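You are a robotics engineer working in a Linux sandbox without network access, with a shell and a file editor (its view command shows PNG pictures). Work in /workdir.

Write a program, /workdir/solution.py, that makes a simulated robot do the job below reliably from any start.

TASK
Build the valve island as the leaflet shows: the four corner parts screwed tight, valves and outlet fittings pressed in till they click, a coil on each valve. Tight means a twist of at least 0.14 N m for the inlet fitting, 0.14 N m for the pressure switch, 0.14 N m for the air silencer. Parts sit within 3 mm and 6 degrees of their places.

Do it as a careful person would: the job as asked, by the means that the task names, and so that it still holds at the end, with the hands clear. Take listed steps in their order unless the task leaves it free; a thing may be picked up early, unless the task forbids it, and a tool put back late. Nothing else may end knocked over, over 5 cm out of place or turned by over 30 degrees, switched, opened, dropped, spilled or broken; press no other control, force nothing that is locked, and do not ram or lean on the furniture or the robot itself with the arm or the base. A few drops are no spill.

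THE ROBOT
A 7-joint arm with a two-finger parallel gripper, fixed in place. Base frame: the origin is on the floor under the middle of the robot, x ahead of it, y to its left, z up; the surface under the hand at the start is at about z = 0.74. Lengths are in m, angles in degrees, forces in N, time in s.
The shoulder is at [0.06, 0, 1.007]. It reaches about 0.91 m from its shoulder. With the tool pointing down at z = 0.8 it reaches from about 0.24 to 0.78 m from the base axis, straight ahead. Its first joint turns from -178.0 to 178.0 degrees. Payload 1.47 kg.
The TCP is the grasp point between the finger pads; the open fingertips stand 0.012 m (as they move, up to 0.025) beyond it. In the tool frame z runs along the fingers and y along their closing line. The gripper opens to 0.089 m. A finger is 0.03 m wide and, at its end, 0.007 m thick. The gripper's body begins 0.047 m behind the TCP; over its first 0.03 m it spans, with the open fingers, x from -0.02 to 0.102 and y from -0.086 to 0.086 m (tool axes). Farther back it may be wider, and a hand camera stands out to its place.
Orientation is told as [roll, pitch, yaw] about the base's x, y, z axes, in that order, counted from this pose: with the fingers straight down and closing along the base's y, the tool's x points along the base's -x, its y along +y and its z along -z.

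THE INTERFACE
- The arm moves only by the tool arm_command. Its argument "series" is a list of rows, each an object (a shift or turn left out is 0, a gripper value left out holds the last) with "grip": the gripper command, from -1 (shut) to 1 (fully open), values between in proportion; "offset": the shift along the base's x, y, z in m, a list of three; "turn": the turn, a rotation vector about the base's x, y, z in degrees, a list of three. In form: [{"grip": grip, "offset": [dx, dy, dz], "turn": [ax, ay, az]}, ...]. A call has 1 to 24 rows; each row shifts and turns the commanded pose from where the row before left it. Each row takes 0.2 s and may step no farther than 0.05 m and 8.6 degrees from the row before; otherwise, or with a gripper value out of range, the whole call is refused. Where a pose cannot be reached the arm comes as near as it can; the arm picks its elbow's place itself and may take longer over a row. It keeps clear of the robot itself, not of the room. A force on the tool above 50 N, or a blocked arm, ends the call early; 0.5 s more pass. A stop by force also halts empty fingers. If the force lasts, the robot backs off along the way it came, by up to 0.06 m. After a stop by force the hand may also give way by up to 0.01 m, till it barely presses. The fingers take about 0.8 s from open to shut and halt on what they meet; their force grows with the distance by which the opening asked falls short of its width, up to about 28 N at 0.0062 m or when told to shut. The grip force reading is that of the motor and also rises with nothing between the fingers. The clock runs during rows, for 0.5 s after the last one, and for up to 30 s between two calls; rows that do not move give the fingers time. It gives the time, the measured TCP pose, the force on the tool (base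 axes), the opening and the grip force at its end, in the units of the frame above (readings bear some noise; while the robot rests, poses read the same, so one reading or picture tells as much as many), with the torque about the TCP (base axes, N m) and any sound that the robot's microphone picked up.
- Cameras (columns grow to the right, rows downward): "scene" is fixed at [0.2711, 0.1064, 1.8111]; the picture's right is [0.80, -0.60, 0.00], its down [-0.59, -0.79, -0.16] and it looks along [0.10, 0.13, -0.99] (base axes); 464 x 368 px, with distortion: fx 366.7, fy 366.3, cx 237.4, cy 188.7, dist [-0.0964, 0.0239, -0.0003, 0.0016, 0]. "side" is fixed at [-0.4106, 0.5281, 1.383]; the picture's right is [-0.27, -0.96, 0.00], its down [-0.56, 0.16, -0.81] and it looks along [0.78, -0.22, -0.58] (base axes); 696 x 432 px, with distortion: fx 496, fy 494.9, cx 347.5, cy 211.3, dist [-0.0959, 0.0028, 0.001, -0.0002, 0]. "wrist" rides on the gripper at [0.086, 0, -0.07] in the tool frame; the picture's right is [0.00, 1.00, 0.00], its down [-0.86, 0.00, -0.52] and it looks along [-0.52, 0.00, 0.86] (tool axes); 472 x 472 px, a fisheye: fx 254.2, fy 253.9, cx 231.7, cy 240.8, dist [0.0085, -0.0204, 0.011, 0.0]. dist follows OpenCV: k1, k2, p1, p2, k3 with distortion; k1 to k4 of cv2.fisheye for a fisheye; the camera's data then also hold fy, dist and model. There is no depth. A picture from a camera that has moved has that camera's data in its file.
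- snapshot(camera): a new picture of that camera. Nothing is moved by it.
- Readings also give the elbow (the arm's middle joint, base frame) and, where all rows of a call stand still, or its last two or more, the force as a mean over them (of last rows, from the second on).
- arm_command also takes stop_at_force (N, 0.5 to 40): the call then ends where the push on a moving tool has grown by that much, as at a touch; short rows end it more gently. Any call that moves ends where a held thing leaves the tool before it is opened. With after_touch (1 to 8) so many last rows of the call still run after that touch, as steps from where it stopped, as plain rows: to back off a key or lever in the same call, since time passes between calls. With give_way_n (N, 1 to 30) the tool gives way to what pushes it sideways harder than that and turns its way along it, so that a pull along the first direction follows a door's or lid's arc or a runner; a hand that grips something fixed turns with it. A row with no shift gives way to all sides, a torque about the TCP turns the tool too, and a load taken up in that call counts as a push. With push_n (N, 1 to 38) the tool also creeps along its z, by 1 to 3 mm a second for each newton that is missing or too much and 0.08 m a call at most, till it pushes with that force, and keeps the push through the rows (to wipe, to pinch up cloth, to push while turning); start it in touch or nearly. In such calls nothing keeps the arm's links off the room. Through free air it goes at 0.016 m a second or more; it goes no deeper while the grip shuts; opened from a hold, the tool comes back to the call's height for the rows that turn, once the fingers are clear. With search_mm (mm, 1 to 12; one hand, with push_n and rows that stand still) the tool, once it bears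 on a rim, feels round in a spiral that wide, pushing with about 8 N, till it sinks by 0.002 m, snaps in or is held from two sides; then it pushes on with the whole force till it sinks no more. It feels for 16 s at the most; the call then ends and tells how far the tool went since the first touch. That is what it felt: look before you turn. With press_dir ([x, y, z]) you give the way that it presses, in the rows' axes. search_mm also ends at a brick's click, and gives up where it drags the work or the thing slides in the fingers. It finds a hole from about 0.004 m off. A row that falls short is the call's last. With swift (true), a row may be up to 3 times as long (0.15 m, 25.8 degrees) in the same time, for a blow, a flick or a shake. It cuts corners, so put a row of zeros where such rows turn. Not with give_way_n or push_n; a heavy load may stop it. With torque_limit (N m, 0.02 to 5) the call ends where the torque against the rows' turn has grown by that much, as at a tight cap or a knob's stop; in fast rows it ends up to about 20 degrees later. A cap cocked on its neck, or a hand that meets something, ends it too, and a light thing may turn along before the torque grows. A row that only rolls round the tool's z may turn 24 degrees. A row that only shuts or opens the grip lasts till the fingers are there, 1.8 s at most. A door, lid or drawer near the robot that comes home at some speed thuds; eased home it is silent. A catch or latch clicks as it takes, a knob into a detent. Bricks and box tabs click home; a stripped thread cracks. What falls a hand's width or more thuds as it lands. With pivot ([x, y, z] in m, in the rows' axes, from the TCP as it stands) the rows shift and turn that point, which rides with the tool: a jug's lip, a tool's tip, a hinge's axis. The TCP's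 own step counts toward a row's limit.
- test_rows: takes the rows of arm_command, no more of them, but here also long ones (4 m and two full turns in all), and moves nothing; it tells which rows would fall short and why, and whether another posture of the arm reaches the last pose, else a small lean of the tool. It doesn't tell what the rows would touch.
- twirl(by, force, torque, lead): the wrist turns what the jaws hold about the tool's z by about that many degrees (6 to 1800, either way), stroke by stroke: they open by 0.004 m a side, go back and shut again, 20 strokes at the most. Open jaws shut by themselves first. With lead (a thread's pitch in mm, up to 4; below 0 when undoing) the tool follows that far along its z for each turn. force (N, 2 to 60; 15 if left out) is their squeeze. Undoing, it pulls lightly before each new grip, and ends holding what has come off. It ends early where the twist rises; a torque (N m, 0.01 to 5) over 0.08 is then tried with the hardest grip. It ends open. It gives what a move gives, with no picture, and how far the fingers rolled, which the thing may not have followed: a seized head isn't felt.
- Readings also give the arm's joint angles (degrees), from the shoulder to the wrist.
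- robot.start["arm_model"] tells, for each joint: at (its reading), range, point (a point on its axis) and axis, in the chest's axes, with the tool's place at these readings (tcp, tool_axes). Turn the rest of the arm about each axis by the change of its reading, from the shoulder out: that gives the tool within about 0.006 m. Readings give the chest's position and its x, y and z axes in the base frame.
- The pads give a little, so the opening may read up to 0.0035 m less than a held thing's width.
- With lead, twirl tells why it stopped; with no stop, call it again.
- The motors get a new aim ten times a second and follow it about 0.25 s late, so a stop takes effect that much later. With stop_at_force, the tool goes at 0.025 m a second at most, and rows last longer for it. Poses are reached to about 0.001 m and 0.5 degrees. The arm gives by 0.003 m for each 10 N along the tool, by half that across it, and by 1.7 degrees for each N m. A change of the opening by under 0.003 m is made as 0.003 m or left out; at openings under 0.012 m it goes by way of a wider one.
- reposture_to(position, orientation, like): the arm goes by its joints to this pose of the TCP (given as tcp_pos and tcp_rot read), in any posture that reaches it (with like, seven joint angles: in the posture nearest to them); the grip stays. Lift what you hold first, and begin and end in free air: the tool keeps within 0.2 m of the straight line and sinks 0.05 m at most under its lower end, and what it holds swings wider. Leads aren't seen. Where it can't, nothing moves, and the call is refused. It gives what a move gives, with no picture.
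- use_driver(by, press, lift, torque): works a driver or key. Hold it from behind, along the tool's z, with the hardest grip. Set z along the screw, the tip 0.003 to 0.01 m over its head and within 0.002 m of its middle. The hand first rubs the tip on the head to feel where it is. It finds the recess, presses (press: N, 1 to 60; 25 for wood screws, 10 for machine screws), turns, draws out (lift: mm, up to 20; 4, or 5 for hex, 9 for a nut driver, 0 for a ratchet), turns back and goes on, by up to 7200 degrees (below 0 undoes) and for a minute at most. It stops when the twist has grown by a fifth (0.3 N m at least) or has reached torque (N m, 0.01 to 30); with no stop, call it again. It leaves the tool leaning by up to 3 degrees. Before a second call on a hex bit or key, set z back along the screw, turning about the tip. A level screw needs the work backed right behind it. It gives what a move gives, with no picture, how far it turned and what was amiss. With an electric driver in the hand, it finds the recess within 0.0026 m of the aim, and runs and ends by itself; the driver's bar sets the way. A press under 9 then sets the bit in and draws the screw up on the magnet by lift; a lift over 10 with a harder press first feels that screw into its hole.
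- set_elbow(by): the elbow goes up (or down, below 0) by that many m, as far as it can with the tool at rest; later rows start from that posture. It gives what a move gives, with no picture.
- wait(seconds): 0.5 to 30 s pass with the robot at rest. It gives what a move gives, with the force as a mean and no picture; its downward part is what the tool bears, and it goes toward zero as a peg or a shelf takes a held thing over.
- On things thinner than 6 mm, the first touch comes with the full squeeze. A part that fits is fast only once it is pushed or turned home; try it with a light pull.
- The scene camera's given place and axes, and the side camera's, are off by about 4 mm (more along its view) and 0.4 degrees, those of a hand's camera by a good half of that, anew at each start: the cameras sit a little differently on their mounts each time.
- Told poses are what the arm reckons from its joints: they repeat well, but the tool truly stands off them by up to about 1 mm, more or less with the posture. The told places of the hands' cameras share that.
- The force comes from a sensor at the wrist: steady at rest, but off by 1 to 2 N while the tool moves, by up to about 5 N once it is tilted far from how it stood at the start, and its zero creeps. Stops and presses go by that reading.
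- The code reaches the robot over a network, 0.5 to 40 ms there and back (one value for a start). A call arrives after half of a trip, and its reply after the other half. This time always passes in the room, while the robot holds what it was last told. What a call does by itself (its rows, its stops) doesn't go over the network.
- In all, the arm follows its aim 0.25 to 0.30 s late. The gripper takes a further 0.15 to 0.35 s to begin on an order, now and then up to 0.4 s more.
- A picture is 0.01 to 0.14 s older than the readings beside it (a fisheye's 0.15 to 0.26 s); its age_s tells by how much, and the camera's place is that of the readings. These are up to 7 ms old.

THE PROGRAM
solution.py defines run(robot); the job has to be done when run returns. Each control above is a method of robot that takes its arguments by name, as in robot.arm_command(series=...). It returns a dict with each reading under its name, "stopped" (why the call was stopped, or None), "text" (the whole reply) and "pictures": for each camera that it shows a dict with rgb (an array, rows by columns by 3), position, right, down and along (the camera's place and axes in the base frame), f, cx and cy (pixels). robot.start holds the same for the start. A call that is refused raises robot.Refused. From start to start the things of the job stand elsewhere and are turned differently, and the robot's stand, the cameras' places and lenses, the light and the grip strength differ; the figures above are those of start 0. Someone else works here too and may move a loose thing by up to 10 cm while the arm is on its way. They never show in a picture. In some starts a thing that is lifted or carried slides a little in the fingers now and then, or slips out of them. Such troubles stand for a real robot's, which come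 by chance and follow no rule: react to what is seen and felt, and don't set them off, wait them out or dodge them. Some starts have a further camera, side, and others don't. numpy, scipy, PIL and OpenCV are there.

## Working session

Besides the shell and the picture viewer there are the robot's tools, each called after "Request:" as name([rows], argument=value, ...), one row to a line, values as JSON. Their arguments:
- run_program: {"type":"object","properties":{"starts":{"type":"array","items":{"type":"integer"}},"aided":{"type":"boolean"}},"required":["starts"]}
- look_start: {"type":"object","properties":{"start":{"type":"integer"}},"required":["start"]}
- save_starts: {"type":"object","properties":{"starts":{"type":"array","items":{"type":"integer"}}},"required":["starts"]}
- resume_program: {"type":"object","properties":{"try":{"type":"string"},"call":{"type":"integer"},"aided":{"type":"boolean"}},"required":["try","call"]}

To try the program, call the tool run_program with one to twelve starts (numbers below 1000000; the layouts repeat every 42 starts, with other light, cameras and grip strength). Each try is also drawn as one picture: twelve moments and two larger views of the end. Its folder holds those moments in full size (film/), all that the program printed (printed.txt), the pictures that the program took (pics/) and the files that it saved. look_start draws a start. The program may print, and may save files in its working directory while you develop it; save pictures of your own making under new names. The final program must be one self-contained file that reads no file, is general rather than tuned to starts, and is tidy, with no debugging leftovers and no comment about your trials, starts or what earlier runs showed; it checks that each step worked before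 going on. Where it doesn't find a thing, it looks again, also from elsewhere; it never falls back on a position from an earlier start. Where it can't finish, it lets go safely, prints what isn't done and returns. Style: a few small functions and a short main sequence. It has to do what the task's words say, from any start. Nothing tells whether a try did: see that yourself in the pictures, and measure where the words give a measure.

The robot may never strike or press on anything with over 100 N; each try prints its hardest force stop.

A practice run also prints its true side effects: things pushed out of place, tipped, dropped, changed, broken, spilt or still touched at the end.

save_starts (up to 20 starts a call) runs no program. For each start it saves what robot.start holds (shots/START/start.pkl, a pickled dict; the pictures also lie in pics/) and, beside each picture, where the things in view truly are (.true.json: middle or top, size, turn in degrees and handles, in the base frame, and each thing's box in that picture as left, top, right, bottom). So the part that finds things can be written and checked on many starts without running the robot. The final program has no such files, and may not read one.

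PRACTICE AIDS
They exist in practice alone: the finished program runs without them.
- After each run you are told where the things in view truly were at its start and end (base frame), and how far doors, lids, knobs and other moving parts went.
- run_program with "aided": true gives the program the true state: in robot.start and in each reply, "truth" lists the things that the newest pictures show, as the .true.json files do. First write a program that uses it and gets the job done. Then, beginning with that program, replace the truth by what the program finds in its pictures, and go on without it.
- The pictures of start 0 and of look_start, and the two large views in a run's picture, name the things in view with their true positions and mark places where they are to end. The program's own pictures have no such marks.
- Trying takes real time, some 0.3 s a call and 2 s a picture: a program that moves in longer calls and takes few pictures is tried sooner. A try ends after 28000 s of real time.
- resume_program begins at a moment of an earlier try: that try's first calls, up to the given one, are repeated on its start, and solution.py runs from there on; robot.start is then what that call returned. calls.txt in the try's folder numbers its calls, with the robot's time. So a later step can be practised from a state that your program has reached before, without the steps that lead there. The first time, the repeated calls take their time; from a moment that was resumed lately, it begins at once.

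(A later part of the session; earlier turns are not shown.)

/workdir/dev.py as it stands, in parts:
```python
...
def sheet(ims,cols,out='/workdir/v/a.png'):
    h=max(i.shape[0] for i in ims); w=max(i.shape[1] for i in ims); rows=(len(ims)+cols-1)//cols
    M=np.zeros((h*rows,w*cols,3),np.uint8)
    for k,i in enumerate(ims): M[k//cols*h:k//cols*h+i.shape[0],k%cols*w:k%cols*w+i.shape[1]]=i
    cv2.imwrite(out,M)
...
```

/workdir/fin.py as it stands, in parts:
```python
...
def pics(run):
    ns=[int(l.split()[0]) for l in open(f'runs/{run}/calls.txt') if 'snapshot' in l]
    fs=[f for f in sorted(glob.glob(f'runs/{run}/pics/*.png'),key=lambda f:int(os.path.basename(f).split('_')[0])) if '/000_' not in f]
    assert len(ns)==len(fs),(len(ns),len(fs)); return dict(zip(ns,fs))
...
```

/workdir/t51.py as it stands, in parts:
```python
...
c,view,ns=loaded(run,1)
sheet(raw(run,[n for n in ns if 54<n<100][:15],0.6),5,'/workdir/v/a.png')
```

```bash
cd /workdir && cat > t46.py <<'EOF'
from fin import *
ims=[]
for s in [8429,*range(8436,8447)]:
    run=f'043_start{s}'; P=pics(run); n=max(P)
    i=cv2.imread(P[n]); cv2.putText(i,str(s),(4,20),0,.7,(0,255,255),2); ims.append(cv2.resize(i[:390],None,fx=0.8,fy=0.8,interpolation=cv2.INTER_AREA))
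sheet(ims,4,'/workdir/v/a.png')
EOF
python t46.py; python - <<'EOF'
import numpy as np
E={
8429:((455,341,-39),"446,364 479,338 413,390 511,311","471,328 439,354 406,381 504,302","373,340 439,421 406,314 471,395 471,261 537,342 439,287"),
8436:((334,421,66),"348,484 297,368 331,446 314,407","343,440 326,402 308,364 359,479","373,381 261,385 407,458 295,461 356,343 278,423 390,419"),
8437:((401,412,180),"379,400 337,400 464,400 422,400","464,412 422,412 380,412 338,412","380,464 422,360 422,464 380,360 464,464 338,360 338,464"),
8438:((463,61,-3),"443,75 527,71 401,77 485,73","484,61 442,63 400,65 526,59","440,10 487,112 524,7 529,110 398,12 445,114 482,9"),
8439:((477,109,15),"493,126 412,104 534,137 453,115","497,114 456,104 416,93 537,125","470,53 402,143 551,75 443,154 429,42 524,175 510,64"),
8441:((425,44,13),"360,42 442,61 483,70 401,51","445,49 404,39 363,30 486,58","416,-12 351,80 498,7 392,90 457,-2 433,99 375,-21"),
8442:((379,348,-148),"331,304 439,372 367,327 403,349","361,337 397,359 432,382 325,315","369,403 460,337 333,381 424,315 404,425 388,293 298,359"),
8443:((436,2,29),"448,22 411,2 375,-19 485,43","381,-29 417,-9 454,11 491,32","442,-54 466,77 406,-74 355,17 516,-14 392,37 479,-34"),
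8444:((444,20,-81),"466,-40 453,43 459,1 446,85","447,0 441,41 435,83 454,-42","383,75 486,91 402,-50 492,49 396,-8 505,-34 389,33"),
8445:((430,56,-15),"495,52 454,63 372,85 413,74","450,51 410,62 369,73 491,41","437,1 383,123 356,22 504,90 396,12 423,112 478,-10"),
8446:((307,342,-145),"262,296 331,344 296,320 365,369","289,330 324,354 358,378 255,305","328,421 319,287 294,397 285,263 259,372 388,336 225,348")}
for s,((x,y,a),*G) in E.items():
    a=np.radians(a); R=np.array([[np.cos(a),-np.sin(a)],[np.sin(a),np.cos(a)]]); out=[]
    for g,ys in zip(G,([12],[0],[52,-52])):
        P=(np.array([eval(p) for p in g.split()])-[x,y])@R; S=np.array([(u,v) for u in (-63,-21,21,63) for v in ys])
        D=np.linalg.norm(P[:,None]-S,axis=2); assert len(set(D.argmin(1)))==len(P); out.append(float(D.min(1).max().round(1)))
    print(s,out)
EOF
grep -c slipped runs/043_start*/printed.txt | tr '\n' ' '; cmp solution.py runs/043_start8446/solution.py && echo same
```

```text
8429 [0.9, 0.6, 0.6]
8436 [1.1, 0.8, 0.7]
8437 [1.0, 0.0, 0.0]
8438 [1.4, 1.3, 1.5]
8439 [1.2, 0.9, 0.8]
8441 [1.0, 0.6, 1.0]
8442 [1.0, 0.7, 1.0]
8443 [1.0, 1.2, 1.1]
8444 [0.9, 1.2, 0.9]
8445 [1.3, 1.3, 0.8]
8446 [0.8, 0.9, 1.1]
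runs/043_start8429/printed.txt:0 runs/043_start8436/printed.txt:2 runs/043_start8437/printed.txt:0 runs/043_start8438/printed.txt:2 runs/043_start8439/printed.txt:1 runs/043_start8440/printed.txt:0 runs/043_start8441/printed.txt:0 runs/043_start8442/printed.txt:0 runs/043_start8443/printed.txt:2 runs/043_start8444/printed.txt:1 runs/043_start8445/printed.txt:0 runs/043_start8446/printed.txt:0 same
```

View /workdir/v/a.png

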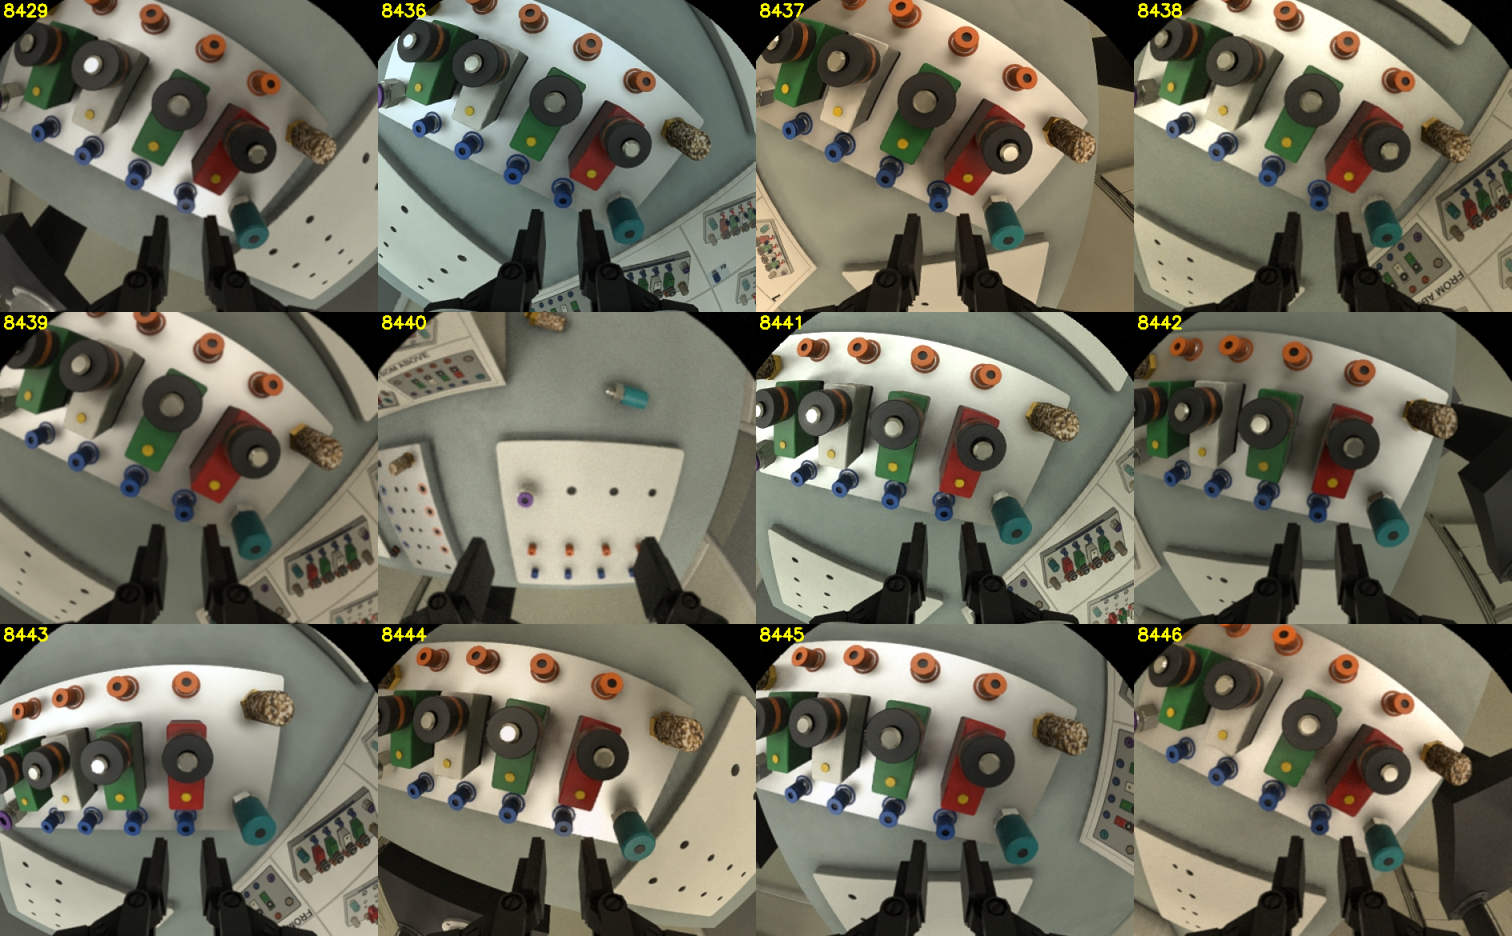

